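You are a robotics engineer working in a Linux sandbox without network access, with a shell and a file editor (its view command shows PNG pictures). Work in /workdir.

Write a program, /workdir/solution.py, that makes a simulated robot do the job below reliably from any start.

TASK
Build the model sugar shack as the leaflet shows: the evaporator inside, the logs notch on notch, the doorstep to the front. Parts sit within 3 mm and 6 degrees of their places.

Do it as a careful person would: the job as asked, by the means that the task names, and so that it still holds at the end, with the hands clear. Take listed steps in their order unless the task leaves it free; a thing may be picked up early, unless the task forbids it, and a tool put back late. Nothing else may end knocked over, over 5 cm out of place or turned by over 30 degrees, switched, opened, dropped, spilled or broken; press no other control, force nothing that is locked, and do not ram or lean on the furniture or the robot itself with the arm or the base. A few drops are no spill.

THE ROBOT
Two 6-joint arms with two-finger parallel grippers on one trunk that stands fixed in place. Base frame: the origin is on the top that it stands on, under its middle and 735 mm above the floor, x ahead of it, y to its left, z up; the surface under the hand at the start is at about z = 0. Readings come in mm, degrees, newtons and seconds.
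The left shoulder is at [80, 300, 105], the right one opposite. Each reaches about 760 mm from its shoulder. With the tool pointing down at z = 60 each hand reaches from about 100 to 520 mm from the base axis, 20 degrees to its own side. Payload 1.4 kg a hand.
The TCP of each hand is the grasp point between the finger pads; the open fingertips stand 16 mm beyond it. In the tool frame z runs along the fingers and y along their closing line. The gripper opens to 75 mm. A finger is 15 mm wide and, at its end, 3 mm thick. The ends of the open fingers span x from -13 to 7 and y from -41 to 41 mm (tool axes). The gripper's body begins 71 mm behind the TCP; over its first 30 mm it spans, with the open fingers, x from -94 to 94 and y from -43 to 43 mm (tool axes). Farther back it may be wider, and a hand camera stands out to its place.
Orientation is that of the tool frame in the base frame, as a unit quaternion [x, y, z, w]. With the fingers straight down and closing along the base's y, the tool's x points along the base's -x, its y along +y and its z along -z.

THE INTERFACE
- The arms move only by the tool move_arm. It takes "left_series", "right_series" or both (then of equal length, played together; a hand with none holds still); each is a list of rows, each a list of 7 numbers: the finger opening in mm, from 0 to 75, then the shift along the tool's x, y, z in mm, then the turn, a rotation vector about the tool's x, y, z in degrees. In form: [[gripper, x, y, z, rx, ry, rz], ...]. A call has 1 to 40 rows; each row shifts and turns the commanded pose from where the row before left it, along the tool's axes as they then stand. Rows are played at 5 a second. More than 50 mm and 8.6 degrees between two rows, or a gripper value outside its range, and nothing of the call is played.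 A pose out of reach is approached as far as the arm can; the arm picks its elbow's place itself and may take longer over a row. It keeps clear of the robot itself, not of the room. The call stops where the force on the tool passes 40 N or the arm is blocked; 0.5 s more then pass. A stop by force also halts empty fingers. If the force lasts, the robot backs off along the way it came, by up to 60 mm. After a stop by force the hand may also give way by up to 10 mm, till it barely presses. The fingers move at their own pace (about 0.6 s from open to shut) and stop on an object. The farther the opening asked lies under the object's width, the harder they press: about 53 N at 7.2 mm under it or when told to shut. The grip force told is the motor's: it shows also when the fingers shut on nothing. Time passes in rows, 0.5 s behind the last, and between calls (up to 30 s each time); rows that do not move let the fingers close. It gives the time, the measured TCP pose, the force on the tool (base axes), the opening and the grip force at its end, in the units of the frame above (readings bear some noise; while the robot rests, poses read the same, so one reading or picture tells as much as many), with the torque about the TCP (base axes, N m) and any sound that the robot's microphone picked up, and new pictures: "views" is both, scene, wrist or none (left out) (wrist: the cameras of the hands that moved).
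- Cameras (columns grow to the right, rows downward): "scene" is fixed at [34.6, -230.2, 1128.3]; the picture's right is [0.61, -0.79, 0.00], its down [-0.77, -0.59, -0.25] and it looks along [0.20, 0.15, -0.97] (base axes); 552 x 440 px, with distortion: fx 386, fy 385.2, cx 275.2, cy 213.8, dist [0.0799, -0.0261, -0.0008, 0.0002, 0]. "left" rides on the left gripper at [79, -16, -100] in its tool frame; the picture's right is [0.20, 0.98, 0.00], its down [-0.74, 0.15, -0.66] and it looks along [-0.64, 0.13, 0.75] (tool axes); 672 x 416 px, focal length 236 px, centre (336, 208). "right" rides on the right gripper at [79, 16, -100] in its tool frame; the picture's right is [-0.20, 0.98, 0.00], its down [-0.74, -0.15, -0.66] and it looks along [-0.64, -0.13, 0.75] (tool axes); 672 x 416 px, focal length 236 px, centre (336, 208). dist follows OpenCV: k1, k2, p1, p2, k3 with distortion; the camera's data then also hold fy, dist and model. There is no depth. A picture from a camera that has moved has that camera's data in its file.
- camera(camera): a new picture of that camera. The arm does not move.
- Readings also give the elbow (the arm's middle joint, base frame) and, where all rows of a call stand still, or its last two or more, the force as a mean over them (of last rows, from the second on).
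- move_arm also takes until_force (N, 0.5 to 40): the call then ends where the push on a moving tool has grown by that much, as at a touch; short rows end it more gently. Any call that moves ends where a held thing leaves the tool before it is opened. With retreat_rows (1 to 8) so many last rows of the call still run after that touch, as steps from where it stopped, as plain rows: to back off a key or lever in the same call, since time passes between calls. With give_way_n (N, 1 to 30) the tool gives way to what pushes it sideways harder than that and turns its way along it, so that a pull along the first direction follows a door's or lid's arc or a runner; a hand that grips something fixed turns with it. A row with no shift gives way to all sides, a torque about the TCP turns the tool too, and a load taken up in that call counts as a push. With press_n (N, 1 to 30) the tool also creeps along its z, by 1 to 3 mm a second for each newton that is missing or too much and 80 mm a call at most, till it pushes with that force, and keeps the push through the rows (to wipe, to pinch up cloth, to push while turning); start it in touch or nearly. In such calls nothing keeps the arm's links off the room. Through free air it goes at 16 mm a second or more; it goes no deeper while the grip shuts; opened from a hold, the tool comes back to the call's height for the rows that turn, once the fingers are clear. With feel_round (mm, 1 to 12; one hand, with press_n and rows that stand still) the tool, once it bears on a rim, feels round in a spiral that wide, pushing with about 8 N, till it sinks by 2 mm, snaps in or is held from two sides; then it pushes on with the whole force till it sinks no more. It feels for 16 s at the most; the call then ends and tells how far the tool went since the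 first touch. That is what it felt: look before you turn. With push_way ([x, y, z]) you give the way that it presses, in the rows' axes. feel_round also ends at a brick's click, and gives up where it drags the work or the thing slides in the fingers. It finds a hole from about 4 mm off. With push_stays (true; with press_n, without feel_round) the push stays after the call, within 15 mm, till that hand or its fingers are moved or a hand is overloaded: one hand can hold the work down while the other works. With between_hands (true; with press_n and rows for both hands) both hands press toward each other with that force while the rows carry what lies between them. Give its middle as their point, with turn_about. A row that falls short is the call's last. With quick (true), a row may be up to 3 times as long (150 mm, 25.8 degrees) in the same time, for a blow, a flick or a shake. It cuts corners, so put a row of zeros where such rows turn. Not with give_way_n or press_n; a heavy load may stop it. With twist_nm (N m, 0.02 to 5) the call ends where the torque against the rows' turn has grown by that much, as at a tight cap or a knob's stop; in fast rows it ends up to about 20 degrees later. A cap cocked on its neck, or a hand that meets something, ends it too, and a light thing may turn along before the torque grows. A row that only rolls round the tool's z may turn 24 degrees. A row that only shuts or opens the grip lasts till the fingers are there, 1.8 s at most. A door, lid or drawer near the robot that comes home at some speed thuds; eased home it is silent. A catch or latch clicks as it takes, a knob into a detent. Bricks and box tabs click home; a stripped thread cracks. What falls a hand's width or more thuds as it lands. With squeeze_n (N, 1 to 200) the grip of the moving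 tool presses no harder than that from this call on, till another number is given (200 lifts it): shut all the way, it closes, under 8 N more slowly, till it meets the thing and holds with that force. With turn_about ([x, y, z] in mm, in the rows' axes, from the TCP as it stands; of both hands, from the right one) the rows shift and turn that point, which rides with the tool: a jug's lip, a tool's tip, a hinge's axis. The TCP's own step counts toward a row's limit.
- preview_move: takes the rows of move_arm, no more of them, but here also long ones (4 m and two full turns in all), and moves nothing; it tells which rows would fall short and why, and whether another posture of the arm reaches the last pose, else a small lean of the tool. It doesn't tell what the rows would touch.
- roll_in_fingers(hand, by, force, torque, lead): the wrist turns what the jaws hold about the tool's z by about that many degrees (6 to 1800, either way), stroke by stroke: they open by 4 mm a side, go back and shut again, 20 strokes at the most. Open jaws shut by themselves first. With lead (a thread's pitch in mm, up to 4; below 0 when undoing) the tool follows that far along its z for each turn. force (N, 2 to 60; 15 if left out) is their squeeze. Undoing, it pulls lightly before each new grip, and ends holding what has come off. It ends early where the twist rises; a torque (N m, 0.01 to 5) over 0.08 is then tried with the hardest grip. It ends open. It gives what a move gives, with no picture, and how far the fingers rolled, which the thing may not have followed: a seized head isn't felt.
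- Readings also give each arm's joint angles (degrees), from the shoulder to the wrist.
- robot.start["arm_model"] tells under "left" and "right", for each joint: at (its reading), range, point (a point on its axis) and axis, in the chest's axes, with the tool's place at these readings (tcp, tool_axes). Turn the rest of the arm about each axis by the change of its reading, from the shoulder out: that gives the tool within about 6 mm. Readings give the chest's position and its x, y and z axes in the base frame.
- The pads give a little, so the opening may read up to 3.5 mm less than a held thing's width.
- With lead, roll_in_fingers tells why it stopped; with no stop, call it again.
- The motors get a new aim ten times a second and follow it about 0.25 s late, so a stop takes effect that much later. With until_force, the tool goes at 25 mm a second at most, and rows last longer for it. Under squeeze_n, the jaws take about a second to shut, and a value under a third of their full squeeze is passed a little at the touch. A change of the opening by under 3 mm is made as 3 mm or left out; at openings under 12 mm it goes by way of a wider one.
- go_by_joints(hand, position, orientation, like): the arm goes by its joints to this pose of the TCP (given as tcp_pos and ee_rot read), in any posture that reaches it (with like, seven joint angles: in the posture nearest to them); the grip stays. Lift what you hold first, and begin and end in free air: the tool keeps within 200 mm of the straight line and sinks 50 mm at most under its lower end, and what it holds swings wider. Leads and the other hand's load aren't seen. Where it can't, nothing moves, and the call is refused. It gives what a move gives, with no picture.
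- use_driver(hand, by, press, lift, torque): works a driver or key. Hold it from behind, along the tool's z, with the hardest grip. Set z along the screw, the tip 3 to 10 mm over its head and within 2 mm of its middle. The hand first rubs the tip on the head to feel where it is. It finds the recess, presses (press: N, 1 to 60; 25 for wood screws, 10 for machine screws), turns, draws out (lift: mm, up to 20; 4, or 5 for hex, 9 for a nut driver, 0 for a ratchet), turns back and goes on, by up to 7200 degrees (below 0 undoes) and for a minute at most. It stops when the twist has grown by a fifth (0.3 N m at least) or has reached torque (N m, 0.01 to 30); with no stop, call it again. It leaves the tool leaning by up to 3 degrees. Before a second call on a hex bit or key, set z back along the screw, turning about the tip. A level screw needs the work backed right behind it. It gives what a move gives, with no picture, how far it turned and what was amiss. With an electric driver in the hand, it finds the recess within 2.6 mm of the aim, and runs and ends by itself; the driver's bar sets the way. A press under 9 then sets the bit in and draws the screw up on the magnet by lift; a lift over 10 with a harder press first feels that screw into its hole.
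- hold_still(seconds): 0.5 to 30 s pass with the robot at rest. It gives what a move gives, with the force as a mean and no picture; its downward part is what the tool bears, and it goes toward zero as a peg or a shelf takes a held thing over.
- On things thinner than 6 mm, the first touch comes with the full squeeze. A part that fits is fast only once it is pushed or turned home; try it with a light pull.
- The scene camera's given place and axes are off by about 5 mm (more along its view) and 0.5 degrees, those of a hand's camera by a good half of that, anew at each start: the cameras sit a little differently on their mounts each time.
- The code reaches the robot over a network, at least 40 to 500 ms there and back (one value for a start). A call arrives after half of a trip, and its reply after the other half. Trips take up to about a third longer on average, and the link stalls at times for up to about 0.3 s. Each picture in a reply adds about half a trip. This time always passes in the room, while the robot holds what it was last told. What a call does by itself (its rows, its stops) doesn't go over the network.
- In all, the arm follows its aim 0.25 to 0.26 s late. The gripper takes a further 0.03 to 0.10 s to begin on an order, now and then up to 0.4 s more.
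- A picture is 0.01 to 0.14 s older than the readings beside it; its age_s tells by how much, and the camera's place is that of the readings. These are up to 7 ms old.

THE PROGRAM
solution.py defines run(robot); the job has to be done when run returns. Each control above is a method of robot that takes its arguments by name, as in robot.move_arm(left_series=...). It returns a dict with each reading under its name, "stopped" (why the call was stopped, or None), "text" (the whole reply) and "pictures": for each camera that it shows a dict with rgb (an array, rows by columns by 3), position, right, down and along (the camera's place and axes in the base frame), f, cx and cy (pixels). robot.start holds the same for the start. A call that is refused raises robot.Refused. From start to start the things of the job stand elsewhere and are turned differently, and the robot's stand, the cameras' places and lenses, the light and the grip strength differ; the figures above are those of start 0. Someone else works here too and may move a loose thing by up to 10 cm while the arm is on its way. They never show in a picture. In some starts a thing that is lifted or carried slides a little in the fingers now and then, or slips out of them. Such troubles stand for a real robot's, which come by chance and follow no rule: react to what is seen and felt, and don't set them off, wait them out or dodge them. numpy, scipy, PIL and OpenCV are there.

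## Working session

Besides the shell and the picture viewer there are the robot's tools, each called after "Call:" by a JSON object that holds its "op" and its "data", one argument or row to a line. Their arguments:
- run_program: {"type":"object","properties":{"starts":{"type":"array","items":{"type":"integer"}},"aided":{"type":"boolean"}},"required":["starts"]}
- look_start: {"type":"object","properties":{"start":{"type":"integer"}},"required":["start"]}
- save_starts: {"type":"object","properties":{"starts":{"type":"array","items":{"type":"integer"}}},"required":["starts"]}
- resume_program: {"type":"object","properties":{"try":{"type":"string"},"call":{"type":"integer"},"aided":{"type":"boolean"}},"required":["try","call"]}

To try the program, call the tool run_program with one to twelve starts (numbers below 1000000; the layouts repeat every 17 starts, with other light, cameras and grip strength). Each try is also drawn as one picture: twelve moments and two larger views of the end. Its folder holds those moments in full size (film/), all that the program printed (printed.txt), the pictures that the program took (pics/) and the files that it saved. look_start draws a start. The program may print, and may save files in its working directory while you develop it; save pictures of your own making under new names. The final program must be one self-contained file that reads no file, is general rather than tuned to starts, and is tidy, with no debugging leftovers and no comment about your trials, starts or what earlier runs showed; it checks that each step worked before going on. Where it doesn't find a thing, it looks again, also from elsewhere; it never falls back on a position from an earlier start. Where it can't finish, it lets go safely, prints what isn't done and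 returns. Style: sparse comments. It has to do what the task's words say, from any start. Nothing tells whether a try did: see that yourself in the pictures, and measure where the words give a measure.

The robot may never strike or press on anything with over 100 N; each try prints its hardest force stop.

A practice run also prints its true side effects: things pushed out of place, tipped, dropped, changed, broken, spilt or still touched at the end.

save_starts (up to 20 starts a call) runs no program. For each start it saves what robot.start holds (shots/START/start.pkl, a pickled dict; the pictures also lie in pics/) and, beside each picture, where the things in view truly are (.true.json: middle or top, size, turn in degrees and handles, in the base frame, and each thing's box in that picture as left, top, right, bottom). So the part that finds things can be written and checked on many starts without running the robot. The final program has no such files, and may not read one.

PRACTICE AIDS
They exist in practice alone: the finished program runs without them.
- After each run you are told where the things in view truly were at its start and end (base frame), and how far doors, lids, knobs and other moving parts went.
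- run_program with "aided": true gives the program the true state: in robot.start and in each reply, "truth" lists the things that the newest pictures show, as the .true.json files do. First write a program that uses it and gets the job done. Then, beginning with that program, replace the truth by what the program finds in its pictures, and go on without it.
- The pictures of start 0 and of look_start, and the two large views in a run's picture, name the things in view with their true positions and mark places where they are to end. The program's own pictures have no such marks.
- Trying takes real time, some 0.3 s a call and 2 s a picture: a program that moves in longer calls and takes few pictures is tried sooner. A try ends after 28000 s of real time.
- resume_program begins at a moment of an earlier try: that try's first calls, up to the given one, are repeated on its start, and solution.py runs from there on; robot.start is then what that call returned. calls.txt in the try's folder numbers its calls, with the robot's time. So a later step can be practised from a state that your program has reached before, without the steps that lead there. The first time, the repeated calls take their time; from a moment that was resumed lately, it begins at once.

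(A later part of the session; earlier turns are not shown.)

Call:
{"op": "run_program", "data": {
  "starts": [112,113,114,115,116,117,118,120,121,122,124,126]
}}

```text
start 112: the program ran to its end; ended at 1630 s after 1000 calls; force stops 0; side effects: none; picture: runs/030_start112/film.png
truly, at the start (base frame, mm): model base middle [312.0, 46.0, 15.0], turned -162.0 degrees; short log middle [263.0, 354.0, 9.0], turned 8.0 degrees; short log middle [435.0, 374.0, 9.0], turned -4.0 degrees; long log middle [192.0, 242.0, 9.0], turned -99.0 degrees; long log middle [312.0, 245.0, 9.0], turned -86.0 degrees; short log middle [272.0, 411.0, 9.0], turned 18.0 degrees; short log middle [464.0, 424.0, 9.0], turned -5.0 degrees; long log middle [367.0, 256.0, 9.0], turned -88.0 degrees; long log middle [407.0, 261.0, 9.0], turned -87.0 degrees; short log middle [274.0, 492.0, 9.0], turned -5.0 degrees; short log middle [475.0, 470.0, 9.0], turned 3.0 degrees; long log middle [463.0, 248.0, 9.0], turned -90.0 degrees; long log middle [526.0, 198.0, 9.0], turned -96.0 degrees; gable middle [564.0, -385.0, 24.0], turned -177.0 degrees; gable middle [203.0, -367.0, 24.0], turned -14.0 degrees; red roof middle [418.0, -170.0, 33.0], turned 103.0 degrees
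truly, at the end (base frame, mm): model base middle [312.0, 46.0, 15.0], turned -162.0 degrees; short log middle [257.0, 28.0, 31.0], turned -72.0 degrees; short log middle [257.0, 28.0, 49.0], turned -72.0 degrees; long log middle [297.0, 77.0, 40.0], turned 18.0 degrees; short log middle [359.0, 61.0, 49.0], turned -73.0 degrees; short log middle [360.0, 60.0, 31.0], turned -72.0 degrees; long log middle [298.0, 78.0, 75.0], turned 18.0 degrees; red roof middle [307.0, 45.0, 112.0], turned -162.0 degrees; white cupola middle [307.0, 45.0, 151.0], turned -162.0 degrees; blue model door middle [298.0, 100.0, 42.0], turned -162.0 degrees; model chimney middle [229.0, 19.0, 84.0], turned -162.0 degrees; model barrel middle [395.0, 73.0, 34.0], turned -60.0 degrees
The sugar shack is built.

start 113: the program ran to its end; ended at 1679 s after 1068 calls; force stops 0; side effects: none; picture: runs/030_start113/film.png
truly, at the start (base frame, mm): model base middle [345.0, 69.0, 15.0], turned -99.0 degrees; short log middle [284.0, 415.0, 9.0], turned 3.0 degrees; short log middle [461.0, 427.0, 9.0], turned -3.0 degrees; long log middle [160.0, 313.0, 9.0], turned -78.0 degrees; long log middle [263.0, 303.0, 9.0], turned -93.0 degrees; short log middle [277.0, 471.0, 9.0], turned 9.0 degrees; short log middle [435.0, 469.0, 9.0], turned 5.0 degrees; long log middle [314.0, 282.0, 9.0], turned -80.0 degrees; long log middle [362.0, 298.0, 9.0], turned -90.0 degrees; short log middle [232.0, 554.0, 9.0], turned 8.0 degrees; short log middle [423.0, 548.0, 9.0], turned -12.0 degrees; long log middle [410.0, 285.0, 9.0], turned -90.0 degrees; long log middle [459.0, 286.0, 9.0], turned -96.0 degrees; gable middle [394.0, -341.0, 24.0], turned 176.0 degrees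; gable middle [142.0, -101.0, 24.0], turned -5.0 degrees; red roof middle [414.0, -143.0, 33.0], turned -88.0 degrees
truly, at the end (base frame, mm): model base middle [345.0, 69.0, 15.0], turned -99.0 degrees; short log middle [335.0, 12.0, 49.0], turned -9.0 degrees; short log middle [353.0, 118.0, 67.0], turned -9.0 degrees; long log middle [311.0, 71.0, 75.0], turned -99.0 degrees; long log middle [310.0, 71.0, 58.0], turned 81.0 degrees; short log middle [352.0, 118.0, 49.0], turned -9.0 degrees; short log middle [352.0, 118.0, 31.0], turned -9.0 degrees; long log middle [378.0, 60.0, 75.0], turned -99.0 degrees; long log middle [310.0, 70.0, 40.0], turned 81.0 degrees; short log middle [335.0, 12.0, 31.0], turned -9.0 degrees; short log middle [336.0, 12.0, 67.0], turned -9.0 degrees; long log middle [378.0, 60.0, 58.0], turned -99.0 degrees; long log middle [377.0, 59.0, 40.0], turned 81.0 degrees; gable middle [353.0, 118.0, 100.0], turned -99.0 degrees; gable middle [336.0, 13.0, 100.0], turned 81.0 degrees; red roof middle [344.0, 65.0, 111.0], turned -99.0 degrees
the fingers missed the long log
The sugar shack is built.

start 114: the program ran to its end; ended at 1532 s after 1020 calls; force stops 0; side effects: none; picture: runs/030_start114/film.png
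truly, at the start (base frame, mm): model base middle [384.0, 86.0, 15.0], turned -90.0 degrees; short log middle [274.0, 423.0, 9.0], turned -4.0 degrees; short log middle [530.0, 414.0, 9.0], turned 5.0 degrees; long log middle [162.0, 269.0, 9.0], turned -75.0 degrees; long log middle [278.0, 303.0, 9.0], turned -73.0 degrees; short log middle [272.0, 475.0, 9.0], turned 5.0 degrees; short log middle [402.0, 441.0, 9.0], turned 17.0 degrees; long log middle [364.0, 293.0, 9.0], turned -101.0 degrees; long log middle [412.0, 298.0, 9.0], turned -90.0 degrees; short log middle [245.0, 543.0, 9.0], turned -21.0 degrees; short log middle [383.0, 553.0, 9.0], turned 37.0 degrees; long log middle [463.0, 306.0, 9.0], turned -90.0 degrees; long log middle [509.0, 303.0, 9.0], turned -92.0 degrees; gable middle [321.0, -364.0, 24.0], turned 13.0 degrees; gable middle [660.0, -297.0, 24.0], turned -7.0 degrees; red roof middle [441.0, -140.0, 33.0], turned -84.0 degrees
truly, at the end (base frame, mm): model base middle [384.0, 86.0, 15.0], turned -90.0 degrees; long log middle [350.0, 82.0, 75.0], turned -90.0 degrees; long log middle [419.0, 82.0, 75.0], turned 90.0 degrees; red roof middle [384.0, 83.0, 111.0], turned -90.0 degrees; white cupola middle [384.0, 82.0, 151.0], turned 90.0 degrees; blue model door middle [329.0, 91.0, 42.0], turned -90.0 degrees; model chimney middle [384.0, -2.0, 84.0], turned 93.0 degrees; model barrel middle [384.0, 173.0, 34.0], turned -1.0 degrees
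The sugar shack is built.

start 115: the program ran to its end; ended at 1941 s after 1188 calls; force stops 0; side effects: none; picture: runs/030_start115/film.png
truly, at the start (base frame, mm): model base middle [380.0, -122.0, 15.0], turned -87.0 degrees; short log middle [278.0, 239.0, 9.0], turned 2.0 degrees; short log middle [430.0, 255.0, 9.0], turned -17.0 degrees; long log middle [218.0, 95.0, 9.0], turned -104.0 degrees; long log middle [285.0, 126.0, 9.0], turned -97.0 degrees; short log middle [276.0, 280.0, 9.0], turned 2.0 degrees; short log middle [558.0, 306.0, 9.0], turned -4.0 degrees; long log middle [348.0, 118.0, 9.0], turned -99.0 degrees; long log middle [418.0, 103.0, 9.0], turned -93.0 degrees; short log middle [241.0, 345.0, 9.0], turned -9.0 degrees; short log middle [420.0, 411.0, 9.0], turned -39.0 degrees; long log middle [470.0, 138.0, 9.0], turned -91.0 degrees; long log middle [510.0, 148.0, 9.0], turned -90.0 degrees; gable middle [412.0, -590.0, 24.0], turned 177.0 degrees; red roof middle [615.0, -461.0, 33.0], turned 23.0 degrees; white cupola middle [408.0, -407.0, 15.0], turned -5.0 degrees
truly, at the end (base frame, mm): model base middle [380.0, -122.0, 15.0], turned -87.0 degrees; short log middle [377.0, -73.0, 31.0], turned 3.0 degrees; short log middle [377.0, -73.0, 49.0], turned 3.0 degrees; long log middle [414.0, -125.0, 40.0], turned -87.0 degrees; long log middle [414.0, -126.0, 58.0], turned -87.0 degrees; short log middle [377.0, -73.0, 67.0], turned 3.0 degrees; long log middle [346.0, -129.0, 40.0], turned -87.0 degrees; short log middle [383.0, -181.0, 31.0], turned -177.0 degrees; long log middle [414.0, -125.0, 75.0], turned -87.0 degrees; long log middle [346.0, -127.0, 75.0], turned -87.0 degrees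; gable middle [377.0, -72.0, 100.0], turned -87.0 degrees; red roof middle [380.0, -126.0, 111.0], turned 93.0 degrees; white cupola middle [379.0, -127.0, 151.0], turned 93.0 degrees; blue model door middle [324.0, -121.0, 42.0], turned -87.0 degrees; model chimney middle [384.0, -210.0, 84.0], turned 93.0 degrees; model barrel middle [375.0, -35.0, 34.0], turned -49.0 degrees
the short log is not where it was
The sugar shack is built.

start 116: the program ran to its end; ended at 1729 s after 970 calls; force stops 0; side effects: none; picture: runs/030_start116/film.png
truly, at the start (base frame, mm): model base middle [382.0, -163.0, 15.0], turned 7.0 degrees; short log middle [330.0, 172.0, 9.0], turned 3.0 degrees; short log middle [472.0, 169.0, 9.0], turned -1.0 degrees; long log middle [201.0, -17.0, 9.0], turned -63.0 degrees; long log middle [299.0, 25.0, 9.0], turned -98.0 degrees; short log middle [195.0, 101.0, 9.0], turned 17.0 degrees; short log middle [453.0, 214.0, 9.0], turned 4.0 degrees; long log middle [352.0, 59.0, 9.0], turned -84.0 degrees; long log middle [408.0, 22.0, 9.0], turned -100.0 degrees; short log middle [363.0, 301.0, 9.0], turned -3.0 degrees; short log middle [505.0, 270.0, 9.0], turned 8.0 degrees; long log middle [462.0, 57.0, 9.0], turned -95.0 degrees; long log middle [512.0, 27.0, 9.0], turned -88.0 degrees; gable middle [455.0, -478.0, 24.0], turned 105.0 degrees; gable middle [204.0, -652.0, 24.0], turned -41.0 degrees; red roof middle [418.0, -346.0, 33.0], turned 175.0 degrees
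truly, at the end (base frame, mm): model base middle [382.0, -163.0, 15.0], turned 7.0 degrees; short log middle [440.0, -156.0, 49.0], turned 97.0 degrees; short log middle [332.0, -168.0, 67.0], turned -83.0 degrees; long log middle [382.0, -128.0, 40.0], turned -174.0 degrees; short log middle [441.0, -156.0, 31.0], turned -83.0 degrees; short log middle [439.0, -156.0, 67.0], turned 97.0 degrees; long log middle [382.0, -128.0, 58.0], turned -174.0 degrees; long log middle [390.0, -195.0, 58.0], turned -174.0 degrees; short log middle [333.0, -168.0, 31.0], turned -83.0 degrees; short log middle [332.0, -168.0, 49.0], turned -83.0 degrees; long log middle [382.0, -128.0, 75.0], turned -173.0 degrees; long log middle [390.0, -196.0, 75.0], turned -173.0 degrees; gable middle [332.0, -169.0, 100.0], turned -173.0 degrees; gable middle [440.0, -156.0, 100.0], turned 7.0 degrees; red roof middle [386.0, -162.0, 111.0], turned -173.0 degrees; white cupola middle [386.0, -162.0, 151.0], turned -173.0 degrees
The sugar shack is built.

start 117: the program ran to its end; ended at 1553 s after 1061 calls; force stops 0; side effects: none; picture: runs/030_start117/film.png
truly, at the start (base frame, mm): model base middle [394.0, 14.0, 15.0], turned 113.0 degrees; short log middle [320.0, 374.0, 9.0], turned 1.0 degrees; short log middle [492.0, 367.0, 9.0], turned -3.0 degrees; long log middle [214.0, 194.0, 9.0], turned -72.0 degrees; long log middle [280.0, 254.0, 9.0], turned -94.0 degrees; short log middle [282.0, 413.0, 9.0], turned 6.0 degrees; short log middle [460.0, 413.0, 9.0], turned -6.0 degrees; long log middle [356.0, 240.0, 9.0], turned -86.0 degrees; long log middle [403.0, 237.0, 9.0], turned -92.0 degrees; short log middle [301.0, 498.0, 9.0],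 turned 31.0 degrees; short log middle [483.0, 495.0, 9.0], turned 41.0 degrees; long log middle [464.0, 255.0, 9.0], turned -90.0 degrees; long log middle [504.0, 252.0, 9.0], turned -94.0 degrees; gable middle [352.0, -188.0, 24.0], turned 70.0 degrees; gable middle [284.0, -437.0, 24.0], turned -59.0 degrees; red roof middle [494.0, -230.0, 33.0], turned -87.0 degrees
truly, at the end (base frame, mm): model base middle [394.0, 14.0, 15.0], turned 113.0 degrees; long log middle [423.0, 32.0, 75.0], turned -67.0 degrees; long log middle [361.0, 5.0, 58.0], turned -67.0 degrees; short log middle [371.0, 67.0, 31.0], turned 23.0 degrees; long log middle [361.0, 6.0, 75.0], turned -67.0 degrees; long log middle [423.0, 31.0, 40.0], turned -67.0 degrees; short log middle [371.0, 68.0, 49.0], turned 23.0 degrees; short log middle [371.0, 68.0, 67.0], turned 23.0 degrees; long log middle [424.0, 31.0, 58.0], turned -67.0 degrees; long log middle [361.0, 5.0, 40.0], turned -67.0 degrees; gable middle [372.0, 69.0, 100.0], turned 112.0 degrees; red roof middle [393.0, 18.0, 111.0], turned -68.0 degrees; white cupola middle [393.0, 19.0, 151.0], turned 113.0 degrees; model chimney middle [360.0, 96.0, 84.0], turned -157.0 degrees
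the short log may have rolled
The sugar shack is built.

start 118: the program ran to its end; ended at 1383 s after 1003 calls; force stops 0; side effects: none; picture: runs/030_start118/film.png
truly, at the start (base frame, mm): model base middle [240.0, 65.0, 15.0], turned -19.0 degrees; short log middle [238.0, 419.0, 9.0], turned -6.0 degrees; short log middle [439.0, 417.0, 9.0], turned -9.0 degrees; long log middle [202.0, 300.0, 9.0], turned -77.0 degrees; long log middle [291.0, 285.0, 9.0], turned -97.0 degrees; short log middle [323.0, 469.0, 9.0], turned 7.0 degrees; short log middle [475.0, 475.0, 9.0], turned 2.0 degrees; long log middle [363.0, 284.0, 9.0], turned -98.0 degrees; long log middle [424.0, 302.0, 9.0], turned -89.0 degrees; short log middle [255.0, 533.0, 9.0], turned 20.0 degrees; short log middle [555.0, 536.0, 9.0], turned -18.0 degrees; long log middle [460.0, 293.0, 9.0], turned -89.0 degrees; long log middle [498.0, 255.0, 9.0], turned -91.0 degrees; gable middle [268.0, -291.0, 24.0], turned -96.0 degrees; gable middle [335.0, -414.0, 24.0], turned 95.0 degrees; red roof middle [457.0, -36.0, 33.0], turned -93.0 degrees
truly, at the end (base frame, mm): model base middle [240.0, 65.0, 15.0], turned -19.0 degrees; long log middle [232.0, 32.0, 75.0], turned 161.0 degrees; long log middle [233.0, 32.0, 40.0], turned 161.0 degrees; short log middle [193.0, 82.0, 49.0], turned -109.0 degrees; long log middle [233.0, 32.0, 58.0], turned -20.0 degrees; long log middle [255.0, 96.0, 40.0], turned 161.0 degrees; short log middle [193.0, 82.0, 31.0], turned -109.0 degrees; short log middle [193.0, 82.0, 67.0], turned -109.0 degrees; long log middle [254.0, 96.0, 75.0], turned -19.0 degrees; red roof middle [243.0, 64.0, 111.0], turned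 -19.0 degrees; white cupola middle [243.0, 64.0, 151.0], turned 161.0 degrees; blue model door middle [218.0, 15.0, 42.0], turned -19.0 degrees; model chimney middle [323.0, 38.0, 84.0], turned 70.0 degrees; model barrel middle [158.0, 94.0, 34.0], turned 172.0 degrees
The sugar shack is built.

start 120: the program ran to its end; ended at 1832 s after 1202 calls; force stops 0; side effects: none; picture: runs/030_start120/film.png
truly, at the start (base frame, mm): model base middle [396.0, 126.0, 15.0], turned -84.0 degrees; short log middle [310.0, 476.0, 9.0], turned -6.0 degrees; short log middle [491.0, 465.0, 9.0], turned -2.0 degrees; long log middle [203.0, 253.0, 9.0], turned -50.0 degrees; long log middle [319.0, 348.0, 9.0], turned -84.0 degrees; short log middle [297.0, 520.0, 9.0], turned 3.0 degrees; short log middle [522.0, 518.0, 9.0], turned -8.0 degrees; long log middle [372.0, 359.0, 9.0], turned -91.0 degrees; long log middle [425.0, 336.0, 9.0], turned -89.0 degrees; short log middle [225.0, 568.0, 9.0], turned 6.0 degrees; short log middle [429.0, 567.0, 9.0], turned 5.0 degrees; long log middle [461.0, 348.0, 9.0], turned -90.0 degrees; long log middle [512.0, 364.0, 9.0], turned -95.0 degrees; gable middle [200.0, -298.0, 24.0], turned 118.0 degrees; gable middle [620.0, -255.0, 24.0], turned -7.0 degrees; red roof middle [464.0, -102.0, 33.0], turned -87.0 degrees
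truly, at the end (base frame, mm): model base middle [396.0, 126.0, 15.0], turned -84.0 degrees; short log middle [390.0, 175.0, 49.0], turned 7.0 degrees; long log middle [362.0, 118.0, 75.0], turned -84.0 degrees; long log middle [430.0, 126.0, 75.0], turned -84.0 degrees; short log middle [391.0, 175.0, 31.0], turned 6.0 degrees; red roof middle [396.0, 122.0, 111.0], turned 96.0 degrees; white cupola middle [397.0, 122.0, 151.0], turned -84.0 degrees; model chimney middle [405.0, 39.0, 84.0], turned 96.0 degrees; model barrel middle [387.0, 213.0, 34.0], turned 48.0 degrees
the short log is not where it was
the long log is not where it was
the gable does not lie as planned
the gable is not where it was
the gable is not where it was
the barrel is not where it was
The sugar shack is built.

start 121: the program ran to its end; ended at 1455 s after 1047 calls; force stops 0; side effects: none; picture: runs/030_start121/film.png
truly, at the start (base frame, mm): model base middle [379.0, 136.0, 15.0], turned 90.0 degrees; short log middle [251.0, 457.0, 9.0], turned -6.0 degrees; short log middle [460.0, 465.0, 9.0], turned 0.0 degrees; long log middle [198.0, 348.0, 9.0], turned -72.0 degrees; long log middle [274.0, 339.0, 9.0], turned -106.0 degrees; short log middle [293.0, 514.0, 9.0], turned -13.0 degrees; short log middle [501.0, 518.0, 9.0], turned 11.0 degrees; long log middle [353.0, 364.0, 9.0], turned -86.0 degrees; long log middle [404.0, 366.0, 9.0], turned -87.0 degrees; short log middle [325.0, 593.0, 9.0], turned 13.0 degrees; short log middle [510.0, 579.0, 9.0], turned -18.0 degrees; long log middle [449.0, 346.0, 9.0], turned -84.0 degrees; long log middle [501.0, 349.0, 9.0], turned -88.0 degrees; gable middle [449.0, -260.0, 24.0], turned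 83.0 degrees; gable middle [301.0, -305.0, 24.0], turned 134.0 degrees; red roof middle [452.0, -103.0, 33.0], turned 97.0 degrees
truly, at the end (base frame, mm): model base middle [379.0, 136.0, 15.0], turned 90.0 degrees; short log middle [379.0, 194.0, 49.0], turned 1.0 degrees; short log middle [380.0, 86.0, 31.0], turned 0.0 degrees; long log middle [346.0, 139.0, 40.0], turned -90.0 degrees; long log middle [413.0, 141.0, 40.0], turned 91.0 degrees; short log middle [379.0, 194.0, 31.0], turned 1.0 degrees; short log middle [379.0, 194.0, 67.0], turned 1.0 degrees; long log middle [345.0, 140.0, 58.0], turned -90.0 degrees; long log middle [413.0, 140.0, 58.0], turned -90.0 degrees; short log middle [379.0, 86.0, 49.0], turned 1.0 degrees; long log middle [345.0, 139.0, 75.0], turned -90.0 degrees; long log middle [413.0, 140.0, 75.0], turned -90.0 degrees; gable middle [378.0, 194.0, 100.0], turned -90.0 degrees; red roof middle [379.0, 140.0, 111.0], turned 91.0 degrees; white cupola middle [379.0, 140.0, 151.0], turned -90.0 degrees; model chimney middle [379.0, 223.0, 84.0], turned -90.0 degrees
the gable is not where it was
The sugar shack is built.

start 122: the program ran to its end; ended at 1797 s after 1164 calls; force stops 0; side effects: none; picture: runs/030_start122/film.png
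truly, at the start (base frame, mm): model base middle [363.0, 77.0, 15.0], turned -7.0 degrees; short log middle [398.0, 404.0, 9.0], turned 1.0 degrees; long log middle [176.0, 252.0, 9.0], turned -100.0 degrees; long log middle [266.0, 309.0, 9.0], turned -88.0 degrees; short log middle [258.0, 454.0, 9.0], turned -14.0 degrees; short log middle [448.0, 469.0, 9.0], turned -8.0 degrees; long log middle [310.0, 299.0, 9.0], turned -93.0 degrees; long log middle [375.0, 291.0, 9.0], turned -89.0 degrees; short log middle [202.0, 527.0, 9.0], turned 15.0 degrees; short log middle [483.0, 536.0, 9.0], turned 23.0 degrees; long log middle [424.0, 301.0, 9.0], turned -92.0 degrees; long log middle [469.0, 295.0, 9.0], turned -91.0 degrees; gable middle [249.0, -335.0, 24.0], turned -37.0 degrees; gable middle [27.0, -157.0, 24.0], turned 129.0 degrees; red roof middle [367.0, -120.0, 33.0], turned -90.0 degrees; white cupola middle [103.0, 51.0, 15.0], turned 130.0 degrees
truly, at the end (base frame, mm): model base middle [363.0, 77.0, 15.0], turned -7.0 degrees; short log middle [314.0, 82.0, 67.0], turned 84.0 degrees; long log middle [364.0, 42.0, 75.0], turned -7.0 degrees; long log middle [370.0, 109.0, 40.0], turned 173.0 degrees; short log middle [313.0, 82.0, 31.0], turned -96.0 degrees; long log middle [372.0, 109.0, 75.0], turned -7.0 degrees; long log middle [363.0, 41.0, 58.0], turned 173.0 degrees; short log middle [313.0, 82.0, 49.0], turned -97.0 degrees; long log middle [362.0, 42.0, 40.0], turned 174.0 degrees; long log middle [371.0, 109.0, 58.0], turned -7.0 degrees; gable middle [314.0, 82.0, 100.0], turned -7.0 degrees; red roof middle [367.0, 76.0, 111.0], turned -7.0 degrees; white cupola middle [366.0, 76.0, 151.0], turned 173.0 degrees; blue model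 door middle [352.0, 22.0, 42.0], turned -7.0 degrees; model chimney middle [450.0, 66.0, 84.0], turned 173.0 degrees; model barrel middle [276.0, 87.0, 34.0], turned -59.0 degrees
the gable does not go into its place
the gable is not where it was
The sugar shack is built.

start 124: the program ran to its end; ended at 1500 s after 1124 calls; force stops 0; side effects: none; picture: runs/030_start124/film.png
truly, at the start (base frame, mm): model base middle [165.0, -37.0, 15.0], turned -88.0 degrees; short log middle [261.0, 343.0, 9.0], turned 4.0 degrees; short log middle [468.0, 361.0, 9.0], turned -6.0 degrees; long log middle [212.0, 228.0, 9.0], turned -82.0 degrees; long log middle [277.0, 174.0, 9.0], turned -78.0 degrees; short log middle [313.0, 384.0, 9.0], turned 3.0 degrees; short log middle [455.0, 414.0, 9.0], turned -10.0 degrees; long log middle [357.0, 249.0, 9.0], turned -80.0 degrees; long log middle [412.0, 248.0, 9.0], turned -90.0 degrees; short log middle [275.0, 445.0, 9.0], turned -23.0 degrees; short log middle [461.0, 466.0, 9.0], turned 1.0 degrees; long log middle [469.0, 244.0, 9.0], turned -88.0 degrees; long log middle [516.0, 237.0, 9.0], turned -91.0 degrees; gable middle [654.0, -373.0, 24.0], turned -122.0 degrees; gable middle [132.0, -308.0, 24.0], turned 177.0 degrees; red roof middle [395.0, 40.0, 33.0], turned -79.0 degrees
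truly, at the end (base frame, mm): model base middle [165.0, -37.0, 15.0], turned -88.0 degrees; short log middle [163.0, 13.0, 31.0], turned 3.0 degrees; short log middle [168.0, -94.0, 67.0], turned 2.0 degrees; long log middle [132.0, -42.0, 58.0], turned -88.0 degrees; long log middle [200.0, -40.0, 58.0], turned -87.0 degrees; short log middle [167.0, -95.0, 49.0], turned -178.0 degrees; short log middle [164.0, 13.0, 49.0], turned -178.0 degrees; long log middle [201.0, -40.0, 75.0], turned -88.0 degrees; long log middle [199.0, -40.0, 40.0], turned 92.0 degrees; short log middle [167.0, -95.0, 31.0], turned 2.0 degrees; short log middle [164.0, 14.0, 67.0], turned 2.0 degrees; long log middle [131.0, -43.0, 40.0], turned 92.0 degrees; long log middle [133.0, -42.0, 75.0], turned -88.0 degrees; gable middle [165.0, 13.0, 100.0], turned 92.0 degrees; red roof middle [167.0, -40.0, 111.0], turned -88.0 degrees; white cupola middle [166.0, -41.0, 151.0], turned -88.0 degrees
The sugar shack is built.

start 126: the program ran to its end; ended at 830 s after 534 calls; force stops 0; side effects: none; picture: runs/030_start126/film.png
truly, at the start (base frame, mm): model base middle [304.0, 21.0, 15.0], turned -33.0 degrees; short log middle [204.0, 368.0, 9.0], turned 4.0 degrees; short log middle [536.0, 373.0, 9.0], turned 8.0 degrees; long log middle [194.0, 260.0, 9.0], turned -109.0 degrees; long log middle [283.0, 237.0, 9.0], turned -84.0 degrees; short log middle [334.0, 393.0, 9.0], turned 6.0 degrees; short log middle [469.0, 423.0, 9.0], turned 1.0 degrees; long log middle [366.0, 251.0, 9.0], turned -81.0 degrees; long log middle [422.0, 263.0, 9.0], turned -93.0 degrees; short log middle [271.0, 471.0, 9.0], turned -146.0 degrees; short log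 middle [409.0, 515.0, 9.0], turned -153.0 degrees; long log middle [467.0, 255.0, 9.0], turned -94.0 degrees; long log middle [526.0, 209.0, 9.0], turned -87.0 degrees; gable middle [422.0, -433.0, 24.0], turned 65.0 degrees; gable middle [657.0, -413.0, 24.0], turned 38.0 degrees; red roof middle [454.0, -214.0, 33.0], turned -103.0 degrees
truly, at the end (base frame, mm): model base middle [304.0, 21.0, 15.0], turned -33.0 degrees; short log middle [352.0, -11.0, 67.0], turned 58.0 degrees; short log middle [602.0, 317.0, 9.0], turned 67.0 degrees; long log middle [289.0, -10.0, 40.0], turned 147.0 degrees; long log middle [326.0, 46.0, 40.0], turned -33.0 degrees; short log middle [262.0, 47.0, 49.0], turned -122.0 degrees; short log middle [262.0, 47.0, 31.0], turned 57.0 degrees; long log middle [366.0, 251.0, 9.0], turned -81.0 degrees; long log middle [325.0, 47.0, 58.0], turned 148.0 degrees; short log middle [353.0, -11.0, 49.0], turned -122.0 degrees; short log middle [353.0, -11.0, 31.0], turned 57.0 degrees; long log middle [467.0, 255.0, 9.0], turned -94.0 degrees; long log middle [289.0, -11.0, 58.0], turned -33.0 degrees; gable middle [657.0, -413.0, 24.0], turned 38.0 degrees; red roof middle [454.0, -214.0, 33.0], turned -103.0 degrees; white cupola middle [497.0, 62.0, 15.0], turned 129.0 degrees
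the short log is not where it was
no hand can bring the short log to its place
no hand can bring the short log to its place
no hand can bring the short log to its place
no hand can bring the short log to its place
no hand can bring the short log to its place
no hand can bring the short log to its place
no hand can bring the short log to its place
no hand can bring the short log to its place
no hand can bring the short log to its place
no hand can bring the short log to its place
no hand can bring the short log to its place
no hand can bring the short log to its place
no hand can bring the short log to its place
Not in place: short log, long log, long log, gable, gable, roof, cupola, barrel, chimney
```

```bash
cd /workdir && cp solution.py sol_028.py && cat chk.py && python3 chk.py <<'E'
112: b 312 46 -162; s 257 28 -72; s 257 28 -72; l 297 77 18; s 359 61 -73; s 360 60 -72; l 298 78 18; r 307 45 -162; c 307 45 -162; d 298 100 -162; h 229 19 -162; k 395 73 -60
113: b 345 69 -99; s 335 12 -9; s 353 118 -9; l 311 71 -99; l 310 71 81; s 352 118 -9; l 378 60 -99; l 310 70 81; s 336 12 -9; l 377 59 81; g 353 118 -99; g 336 13 81; r 344 65 -99
114: b 384 86 -90; l 350 82 -90; l 419 82 90; r 384 83 -90; c 384 82 90; d 329 91 -90; h 384 -2 93; k 384 173 -1
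115: b 380 -122 -87; s 377 -73 3; l 414 -125 -87; l 414 -126 -87; l 346 -129 -87; s 383 -181 -177; l 346 -127 -87; g 377 -72 -87; r 380 -126 93; c 379 -127 93; d 324 -121 -87; h 384 -210 93; k 375 -35 -49
116: b 382 -163 7; s 440 -156 97; s 332 -168 -83; l 382 -128 -174; s 441 -156 -83; s 439 -156 97; l 390 -195 -174; s 333 -168 -83; l 390 -196 -173; g 332 -169 -173; g 440 -156 7; r 386 -162 -173; c 386 -162 -173
117: b 394 14 113; l 423 32 -67; l 361 5 -67; s 371 67 23; l 361 6 -67; l 423 31 -67; s 371 68 23; l 424 31 -67; g 372 69 112; r 393 18 -68; c 393 19 113; h 360 96 -157
118: b 240 65 -19; l 232 32 161; l 233 32 161; s 193 82 -109; l 255 96 161; l 254 96 -19; r 243 64 -19; c 243 64 161; d 218 15 -19; h 323 38 70; k 158 94 172
120: b 396 126 -84; s 390 175 7; l 362 118 -84; l 430 126 -84; s 391 175 6; r 396 122 96; c 397 122 -84; h 405 39 96; k 387 213 48
121: b 379 136 90; s 379 194 1; s 380 86 0; l 346 139 -90; l 413 141 91; l 345 140 -90; l 413 140 -90; s 379 86 1; g 378 194 -90; r 379 140 91; c 379 140 -90; h 379 223 -90
122: b 363 77 -7; s 314 82 84; l 364 42 -7; l 370 109 173; s 313 82 -96; l 372 109 -7; l 363 41 173; l 362 42 174; g 314 82 -7; r 367 76 -7; c 366 76 173; d 352 22 -7; h 450 66 173; k 276 87 -59
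124: b 165 -37 -88; s 163 13 3; s 168 -94 2; l 132 -42 -88; l 200 -40 -87; s 167 -95 -178; s 164 13 -178; l 201 -40 -88; l 199 -40 92; s 164 14 2; l 131 -43 92; l 133 -42 -88; g 165 13 92; r 167 -40 -88; c 166 -41 -88
E
```

```text
"offsets from the seats; input lines: start: name x y z yaw; ..."
import sys,numpy as np
SE={'s':[(4+x,0,z) for x in(54,-54) for z in(31,49,67)],'l':[(4,y,z) for y in(34,-34) for z in(40,58,75.5)],'g':[(58,0,100),(-50,0,100)],'r':[(4,0,111)],'c':[(4,0,151)],'d':[(-4,-55.3,42)],'e':[(4,0,31)],'h':[(88,0,84)],'k':[(-88,0,34)]}
for l in sys.stdin:
    if ':' not in l: continue
    n,r=l.split(':');P=[x.split() for x in r.split(';')];b=np.array(P[0][1:],float);best=None
    for a in (b[-1],b[-1]+180):
        c,s=np.cos(np.radians(a)),np.sin(np.radians(a));out=[]
        for p in P[1:]:
            v=np.array(p[1:4],float)-(b[0],b[1],0);v=np.array([c*v[0]+s*v[1],-s*v[0]+c*v[1],v[2]]);d=min((v-x for x in SE[p[0]]),key=np.linalg.norm);out.append((p[0]+p[3],d))
        t=sum(np.linalg.norm(d) for _,d in out)
        if best is None or t<best[0]: best=t,out
    print(n,'max %.1f'%max(np.linalg.norm(d) for _,d in best[1]),' '.join('%s:%.1f,%.1f'%(k,d[0],d[1]) for k,d in best[1] if np.linalg.norm(d)>1.7))
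112 max 313.0 s-72:-0.1,0.1 s-72:-0.1,0.1 l18:0.7,-0.1 s-73:0.7,0.3 s-72:0.0,1.5 l18:-0.6,-0.8 r-162:1.1,-0.6 c-162:1.1,-0.6 d-162:0.6,-0.4 h-162:-0.7,0.0 k-60:0.7,-0.0
113 max 210.0 s-9:-0.1,-1.0 s-9:0.4,0.2 l-99:-0.7,0.1 l81:-0.5,-0.9 s-9:0.5,-0.8 l-99:-0.3,0.0 l81:0.5,-0.7 s-9:-0.3,0.0 l81:0.9,-0.8 g-99:0.4,0.2 g81:-1.3,-0.1 r-99:0.1,-0.4
114 max 201.0 l-90:-0.0,0.0 l90:0.0,1.0 r-90:-1.0,-0.0 c90:0.0,-0.0 d-90:-1.0,0.3 h93:0.0,-0.0 k-1:1.0,0.0
115 max 208.0 s3:0.9,-0.4 l-87:0.8,-0.2 l-87:1.8,-0.3 l-87:1.2,-0.3 s-177:1.1,-0.1 l-87:-0.8,-0.2 g-87:-0.1,-0.4 r93:-0.0,-0.2 c93:0.9,-1.3 d-87:0.1,-0.6 h93:0.1,-0.6 k-49:0.9,-0.4
116 max 324.0 s97:0.4,-0.1 s-83:-0.2,1.1 l-174:0.3,0.7 s-83:1.4,-0.2 s97:-0.6,0.0 l-174:0.0,1.3 s-83:0.8,1.0 l-173:-0.1,0.3 g-173:-0.4,0.1 g7:0.4,-0.1 r-173:0.1,0.5 c-173:0.1,0.5
117 max 241.0 l-67:1.2,0.3 l-67:0.6,-0.1 s23:-0.2,0.5 l-67:1.5,-0.5 l-67:0.3,0.7 s23:0.7,0.1 l-67:-0.1,-0.3 g112:1.2,-1.2 r-68:0.1,-0.6 c113:1.0,-1.0 h-157:0.8,-0.7
118 max 140.0 l161:-0.8,0.2 l161:0.1,0.5 s-109:0.0,0.8 l161:0.1,0.2 l-19:-0.9,-0.1 r-19:-0.8,0.0 c161:-0.8,0.0 d-19:-0.5,0.9 h70:-0.7,1.5 k172:1.0,0.7
120 max 235.0 s7:0.6,-0.8 l-84:0.4,-0.6 l-84:-0.4,-0.2 s6:0.7,0.1 r96:-0.0,-0.4 c-84:0.1,0.6 h96:-0.5,-0.1 k48:0.5,0.1
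121 max 241.0 s1:0.0,0.0 s0:0.0,-1.0 l-90:-1.0,-1.0 l91:1.0,0.0 l-90:-0.0,0.0 l-90:0.0,0.0 s1:0.0,-0.0 g-90:0.0,1.0 r91:0.0,0.0 c-90:0.0,0.0 h-90:-1.0,0.0
122 max 127.0 s84:0.8,-1.0 l-7:1.3,-0.6 l173:-1.0,-1.4 s-96:-0.2,-1.1 l-7:1.0,-1.1 l173:0.4,-1.7 l174:-0.7,-0.9 g-7:0.8,-1.0 r-7:0.1,-0.5 c173:-0.9,-0.6 d-7:-0.2,-0.6 h173:-0.3,-0.3 k-59:0.4,-0.7
124 max 239.0 s3:-0.0,-0.3 s2:-0.9,1.0 l-88:-0.2,0.8 l-87:0.2,0.9 s-178:0.0,-0.0 s-178:-0.0,0.7 l-88:0.3,1.9 l92:0.2,-0.1 s2:-1.0,0.8 l92:0.8,-0.2 l-88:-0.1,1.8 g92:0.0,1.7 r-88:-0.9,1.9 c-88:0.0,0.9
```

View /workdir/runs/030_start126/film.png

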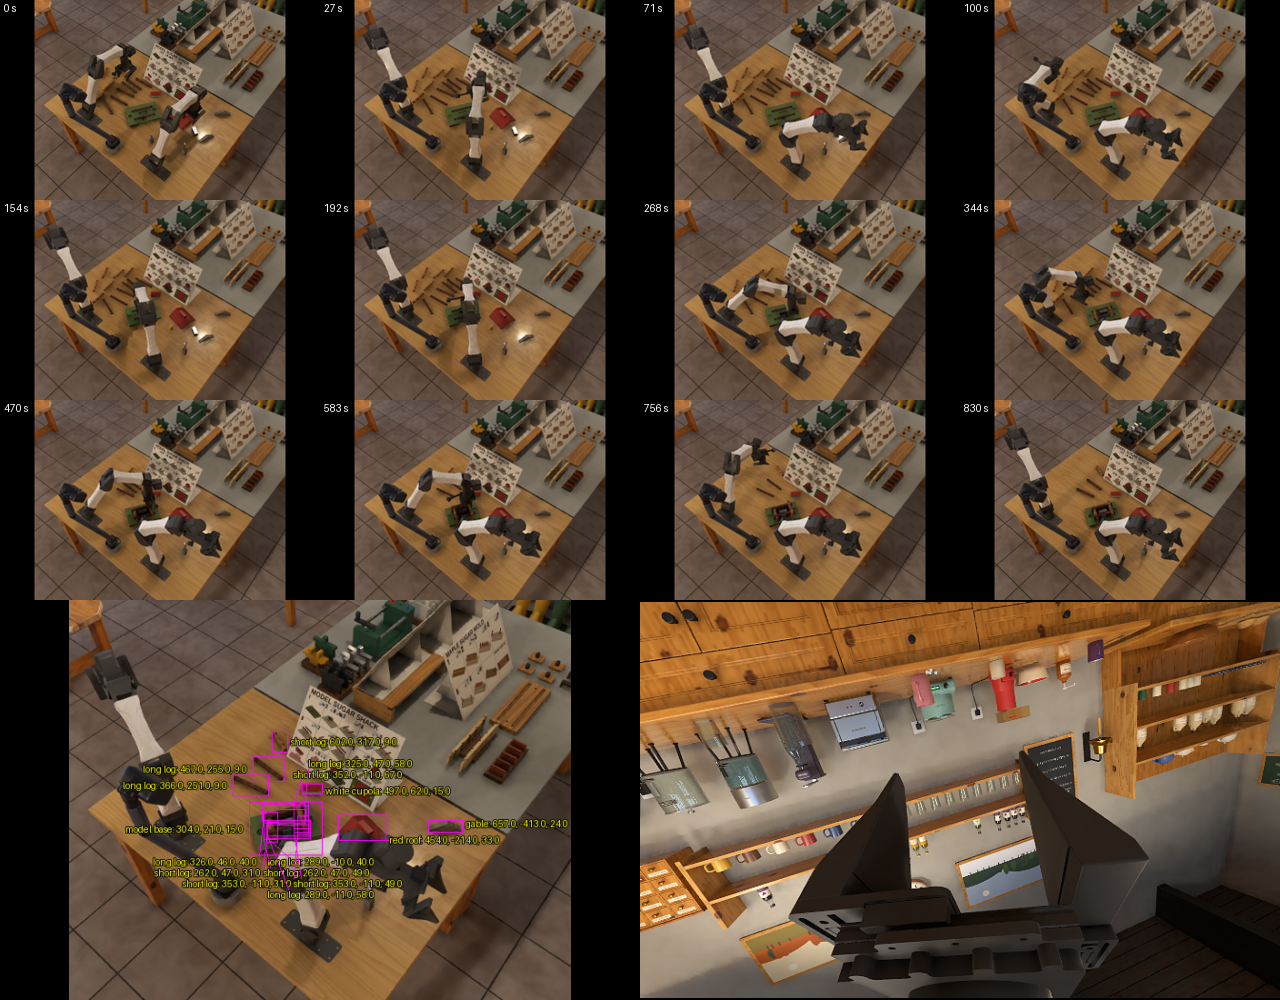

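Call:
{"op": "save_starts", "data": {
  "starts": [126,120,122,113,115]
}}

```text
shots/126: start.pkl, pics/000_scene.true.json, pics/000_right.true.json, pics/000_left.true.json
shots/120: start.pkl, pics/000_scene.true.json, pics/000_right.true.json, pics/000_left.true.json
shots/122: start.pkl, pics/000_scene.true.json, pics/000_right.true.json, pics/000_left.true.json
shots/113: start.pkl, pics/000_scene.true.json, pics/000_right.true.json, pics/000_left.true.json
shots/115: start.pkl, pics/000_scene.true.json, pics/000_right.true.json, pics/000_left.true.json
```

```bash
cd /workdir && cat plantest.py; cat src/b_parts.py
```

```text
import os;os.environ['OMP_NUM_THREADS']='1';os.environ['OPENBLAS_NUM_THREADS']='1'
from replay import *
from multiprocessing import Pool
def setup(i):
    B=Builder(Fake(geo.load(i)));S=B.scene;L=pickle.load(open(f'shots/{i}/things.pkl','rb'))
    for k in KINDS:
        for n,T,e in sorted([l for l in L if l[0]==k.name],key=lambda l:-l[2])[:k.count]:
            t=Thing(S.belief,k);t.lay(T,1,1);t.evidence=5;S.things.append(t)
    S.start_work();return B
def f(i):
    B=setup(i);out=[];t0=time.time()
    for st in B.steps:
        Zone.dared=0
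        for tries in range(5):
            t1=time.time()
            try: g=B.plan(st)
            except Trouble: out.append('%s-XXX(%.0fs)'%(st.kind.name[:2],time.time()-t1));continue
            if g.cost>2.2 or g.spot is not None or st.kind is CHIMNEY: out.append('%s%s%.1f%s%s%s(%.0fs)'%(st.kind.name[:2],g.arm.side[0].upper(),g.cost,'~%d'%round((g.span-g.width)/.6) if g.span>g.width else '','' if g.spot is None else '*',' w%d z%d t%d'%(g.width,g.grasp[2,3],np.degrees(np.arccos(-g.grasp[2,2]))) if st.kind is CHIMNEY else '',time.time()-t1))
            if g.spot is None: g.thing.parent,g.thing.local=B.base,st.seat;break
            g.thing.lay(g.spot,1,1);st.thing=g.thing
        else: break
    print('%2d'%i,' '.join(out),'%.0fs'%(time.time()-t0),flush=True)
if __name__=='__main__':
    with Pool(2) as p: p.map(f,[int(a) for a in sys.argv[1:]] or range(17),1)
# ---------------------------------------------------------------- the kit

MATERIALS = ['table', 'light wood', 'dark wood', 'green', 'red', 'blue', 'yellow', 'grey', 'dark', 'white', 'steel',
             'any']
TIP = 16
FINGER = [(TIP, -6, 3), (-10, -27, 7.5), (-32, -45, 17), (-50, -62, 24), (-62, -92, 25)]  # z, far x, thickness
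HALF_TURNS = [SAME, turn(Z, 180)]
LOG_TURNS = HALF_TURNS + [turn(X, 180), turn(Y, 180)]
ROLLS = np.arange(-90, 90, 5)


class Kind:
    """A kind of part. A pinch is (middle, closing axis, width, depths of the fingertips past the middle, cost).

    A bulky part is best held on the camera's side, where it hides the least."""

    def __init__(self, name, count, shape, symmetries=(SAME,), pinches=(), lookalikes=(), skews=(), notch=0,
                 yaws=(0, 360), bulky=False):
        self.name, self.count, self.shape, self.notch, self.yaws, self.bulky = name, count, shape, notch, yaws, bulky
        self.symmetries, self.lookalikes = np.array(symmetries), list(lookalikes)
        self.hull, self.surface = Shape([(shape.corners, 'grey')]), shape.scatter(500)
        self.skin, self.fine_skin = shape.skin(7, 200), shape.skin(4, 600)
        grid = np.array(list(itertools.product(*np.linspace(shape.corners.min(0), shape.corners.max(0), 30).T)))
        self.middle = grid[shape.distance(grid) < -.01].mean(0)
        self.downs = np.array([-Z, Y]) if notch else self.stable_sides() if pinches else -Z[None]
        self.rests = [self.laid(aligned(down, -Z)) for i, down in enumerate(self.downs)
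                      if not (self.symmetries[:, :3, :3] @ down @ self.downs[:i].T > .96).any()]
        self.grips = [grip for pinch in pinches for grip in self.pinched(*pinch, skews)]
        self.grasps, self.picks, self.costs = (np.array([getattr(grip, name) for grip in self.grips])
                                               for name in ('grasp', 'pick', 'cost'))

    def pinched(self, middle, axis, width, depths, cost, skews):
        """Tool poses for a pinch. Out of level reach the hand picks askew, and the part tips into the pads."""
        levels, reaches = np.array(FINGER)[::-1, :2].T
        for side, angle in itertools.product((1, -1), range(0, 360, 10)):
            centred = pose(middle) @ aligned(Y, side * np.array(axis, float)) @ turn(Y, angle)
            x, y, z = carry(inv(centred), self.fine_skin).T
            for depth in depths:
                level = z + TIP - depth
                under_pads = (level < TIP + 1) & (x < 8) & (x > np.interp(level, levels, reaches) - 1)
                if (abs(y[under_pads]) > width / 2 + .5).any():
                    continue
                grasp = centred @ pose((depth - TIP) * Z)
                drawbacks = .3 * (1 - depth / max(depths)) + self.bulky * (.6 - middle[0] * np.sign(grasp[0, 0]) / 30)
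                for skew in [0] + [s * skew for skew in skews for s in (-1, 1) if grasp[2, 2] < -.7]:
                    tipped = pose(middle) @ turn(np.cross(axis, Z), skew) @ pose(np.negative(middle))
                    yield Fit(grasp=grasp, pick=tipped @ grasp, width=width, span=width + .6 * abs(skew),
                              cost=cost + drawbacks + .5 * bool(skew))

    def stable_sides(self):
        """The directions that can point down as it lies on the table, upright first."""
        planes = self.hull.planes
        feet = self.middle - planes[:, :3] * (planes[:, :3] @ self.middle + planes[:, 3])[:, None]
        beyond = np.where(planes[:, :3] @ planes[:, :3].T < .995, feet @ planes[:, :3].T + planes[:, 3], -1)
        downs = planes[beyond.max(1) < -.3, :3]
        return downs[np.argsort(downs[:, 2])]

    def leaning(self, T, share):
        """Just above the table and stood up from lying as at T, all but for a share of the lean that topples it."""
        up, corners = T[2, :3] * (1, 1, 0), self.shape.corners
        lean = share * ((self.middle - corners[corners[:, 2] < .5]) @ up).max() / self.middle[2]
        attitude = aligned(Z + lean * up, Z)
        return shifted(attitude, Z * (5 * share - carry(attitude, corners)[:, 2].min()))

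    def laid(self, T):
        """The nearest pose in which it lies on the table; a log may have rolled by any angle."""
        downs = (T[:3, 0] * T[2, 0] - Z)[None] if self.notch else self.downs @ T[:3, :3].T
        T = pose(T[:3, 3]) @ aligned(downs[downs[:, 2].argmin()], -Z) @ pose(axes=T[:3, :3])
        return shifted(T, -Z * carry(T, self.shape.corners)[:, 2].min())


def log_solids(half, notch, material, sill=False):
    body = [tuple(corner) for corner in ring(9 / np.cos(np.pi / 12), 0, 12)[:, :2]]
    neck = [(s * y, t * z) for s in (-1, 1) for t in (-1, 1) for y, z in ((9, 2.41), (7.75, 4.5))]
    if sill:
        body, neck = ([(y, z) for y, z in outline if z > 0] + [(9, 0), (-9, 0)] for outline in (body, neck))
    solids = [prism(body, notch - 10)]
    for s in (-1, 1):
        solids += [prism(body, (s * (notch + 10), s * half)), prism(neck, (s * (notch - 10), s * (notch + 10)))]
    return [(points, material) for points in solids]


def log_kind(name, half, notch, material, offsets):
    pinches = [((x, 0, 0), turn(X, roll)[:3, 1], 18, (0, 2, 4, 6), abs(x) / 60)
               for roll in range(0, 180, 10) for x in offsets[:3 if roll else None]]
    return Kind(name, 6, Shape(log_solids(half, notch, material)), LOG_TURNS, pinches,
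                [pose(x * X) for x in (-36, -16, 16, 36)], notch=notch)


def roll_of(T):
    """How far a log has rolled from lying with its notches up and down."""
    return (np.degrees(np.arctan2(T[2, 1], T[2, 2])) + 90) % 180 - 90


def notch_outline(eye, x):
    """How far the outline of a log draws in at its notch at x, for each roll; the eye is in its unrolled frame."""
    aslant = abs((np.degrees(np.arctan2(-eye[..., 1:2], eye[..., 2:])) - ROLLS + 90) % 180 - 90)
    hollow = 8.5 * np.hypot(eye[..., 1:2], eye[..., 2:]) / (abs(eye[..., :1] - x) + 1)
    return 9 - np.maximum(9 * np.cos(np.radians(np.clip(aslant - 27, 0, 60))), np.sqrt(np.maximum(81 - hollow ** 2, 0)))


def base_shape():
    sills = [(points + (4, y, 22), material) for y in (-34, 34)
             for points, material in log_solids(75, 54, 'dark wood', sill=True)]
    pockets = [rim((-25, 33), (-13, 13), 22), rim((-20, 12), (-65.3, -45.3), 22), rim((75, 101), (-13, 13), 22),
               ring(14, 22) - 88 * X]
    return Shape([(box(112, 74, (0, 22)), 'green')] + sills, pockets)


def gable_shape():
    solids = [prism([(-55, 4.5), (55, 4.5), (55, 10.5), (0, 49), (-55, 10.5)], 9), box(9, 24, (0, 4.5)),
              box(9, (44, 55), (0, 4.5)), box(9, (-55, -44), (0, 4.5))]
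    return Shape([(points, 'grey') for points in solids])


def roof_shape():
    def slab(side, width, top, bottom):
        return [corner for t in (top, bottom) for corner in
                ((0, 50.6 - 1.22 * t), (side * (width - .573 * t), 50.6 - .7 * width - .819 * t))]

    solids = [box(28.8, 10.85, (42, 66))]
    for side in (-1, 1):
        solids.append(prism(slab(side, 64.7, 0, 3.1), 69))
        solids += [prism(slab(side, 61.6, 3.1, 9.1), (end * 65, end * 69)) for end in (-1, 1)]
    return Shape([(points, 'red') for points in solids])


def around(step):
    return [turn(Z, angle) for angle in range(0, 360, step)]


LEAFLET = Kind('leaflet', 1, Shape([(prism([(0, 0), (4, 0), (148, 262), (144, 264)], 212), 'white')]),
               lookalikes=[pose(x * X) for x in (-83, -40, 40, 83)], yaws=(-100, -80))
BASE = Kind('base', 1, base_shape(), lookalikes=[turn(Z, 180)])
ROOF = Kind('roof', 1, roof_shape(), HALF_TURNS, [((x, 0, 58), Y, 22, (6, 11), 0) for x in (-18, 0, 18)],
            skews=(7,), bulky=True)
CUPOLA = Kind('cupola', 1, Shape([(box(33.6, 16.3, (0, 18.6)), 'white'),
                                  (prism([(-18, 18.6), (18, 18.6), (18, 20.5), (0, 30.4), (-18, 20.5)], 37), 'red')]),
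              HALF_TURNS, [((0, 0, 19), Y, 36, (7, 12), 0)], skews=(8, 15))
GABLE = Kind('gable', 2, gable_shape(), HALF_TURNS,
             [((0, y, z), X, 18, depths, abs(y) / 60) for y, z, depths in
              ((0, 30, (6, 14)), (-18, 22, (6, 14)), (18, 22, (6, 14)), (-40, 13, (4,)), (40, 13, (4,)))]
             + [((0, 0, 24.5), Z, 49, (-3,), 2)],
             skews=(8, 14, 20, 26))
LONG_LOG = log_kind('long log', 75, 54, 'dark wood', (0, -12, 12, -22, 22, -32, 32))
SHORT_LOG = log_kind('short log', 55, 34, 'light wood', (0, -12, 12))
CHIMNEY = Kind('chimney', 1, Shape([(box(11.8, 11.8, (0, 58)), 'grey'), (lathe((6.5, 58), (6.5, 132)), 'any'),
                                    (lathe((10, 132), (1, 139.3)), 'steel')]), around(90),
               [((0, 0, 46), axis, 23.6, (6, 14), 0) for axis in (X, Y)]
               + [((0, 0, z), T[:3, 0], width, depths, cost) for T in around(15)[:12] for z, width, depths, cost in
                  ((80, 13, (6, 12), .3), (100, 13, (6, 12), .4), (115, 13, (6, 12), .5), (132, 20, (5, 10), 1.5))],
               around(30)[1:3])
EVAPORATOR = Kind('evaporator', 1, Shape([(box(27.8, 11.8, (0, 26)), 'dark'), (box(27.2, 11.6, (26, 33.7)), 'steel')]),
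                  HALF_TURNS, [((0, 0, 22), Y, 23.4, (4, 8), 0), ((0, 0, 22), X, 55.8, (4, 8), .2)])
DOOR = Kind('door', 1, Shape([(box(15, 8.8, (0, 10.7)), 'grey'), (box(15, (1.3, 8.6), (10.7, 55.8)), 'blue')]),
            pinches=[((0, 5, 46), Y, 7.7, (4, 9), .2), ((0, 5, 42), X, 29.6, (4, 14), 0)]
            + [((0, y, 42), X, 29.6, (1,), 1.5) for y in (2, 6)],
            lookalikes=[pose((0, 10, 0)) @ turn(Z, 180)])
BARREL = Kind('barrel', 1, Shape([(lathe((11.6, 0), (13, 2.7), (13, 37.3), (11.6, 40), sides=24), 'yellow')]),
              around(5), [((0, 0, z), T[:3, 0], 26, depths, cost) for T in around(30)[:6]
                          for z, depths, cost in ((27, (4, 11), 0), (36, (4,), .6))])
KINDS = [LEAFLET, BASE, ROOF, CUPOLA, BARREL, DOOR, GABLE, EVAPORATOR, CHIMNEY, LONG_LOG, SHORT_LOG]


class Step:
    """A part's seat, how deep it goes into what holds it, and the side from which it comes.

    Holders are earlier steps on which it rests at two bearings, with some slack."""

    def __init__(self, kind, seat, depth=0, holders=(), bearing=0 * Z, slack=0, away=0 * Z):
        self.kind, self.seat, self.depth, self.away = kind, seat, depth, away
        self.holders, self.bearings, self.slack = holders, seat[:3, 3] + [bearing, -bearing], slack
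        self.thing, self.stopovers = None, 0

    def target(self):
        """Its seat, drawn toward where the holders have come to lie."""
        if not self.holders:
            return self.seat
        offsets = np.array([carry(step.thing.local @ inv(step.thing.seat), point)[0] - point
                            for step, point in zip(self.holders, self.bearings)]) * (1, 1, 0)
        offsets -= offsets.clip(-self.slack, self.slack)
        span = self.bearings[0] - self.bearings[1]
        yaw = np.degrees(np.cross(span, offsets[0] - offsets[1])[2] / (span @ span))
        return shifted(self.seat, offsets.mean(0)) @ turn(Z, yaw)


def leaflet_steps():
    """The parts in the leaflet's order, with their seats on the base; its front is -y."""
    steps, along = [Step(DOOR, pose((-4, -55.3, 15)), 7), Step(EVAPORATOR, pose((4, 0, 15)), 7)], []
    for z in (31, 49, 67):
        across = [Step(SHORT_LOG, pose((4 + x, 0, z)) @ turn(Z, 90), 4.5, along, 34 * Y, .8) for x in (54, -54)]
        along = [Step(LONG_LOG, pose((4, y, z + 9)), 4.5, across, 54 * X, .8) for y in (34, -34)]
        steps += across + along
    gables = [Step(GABLE, pose((4 + x, 0, 76)), 4.5, along, 34 * Y, .2) for x in (54, -54)]
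    roof = Step(ROOF, pose((4, 0, 78.7)), 8.5, gables, 54 * X, 1.2)
    return steps + gables + [roof, Step(CUPOLA, pose((4, 0, 135.5)), 8.5, [roof, roof], 29 * X, .2),
                             Step(BARREL, pose((-88, 0, 15)), 7, away=-X), Step(CHIMNEY, pose((88, 0, 15)), 7, away=X)]
```

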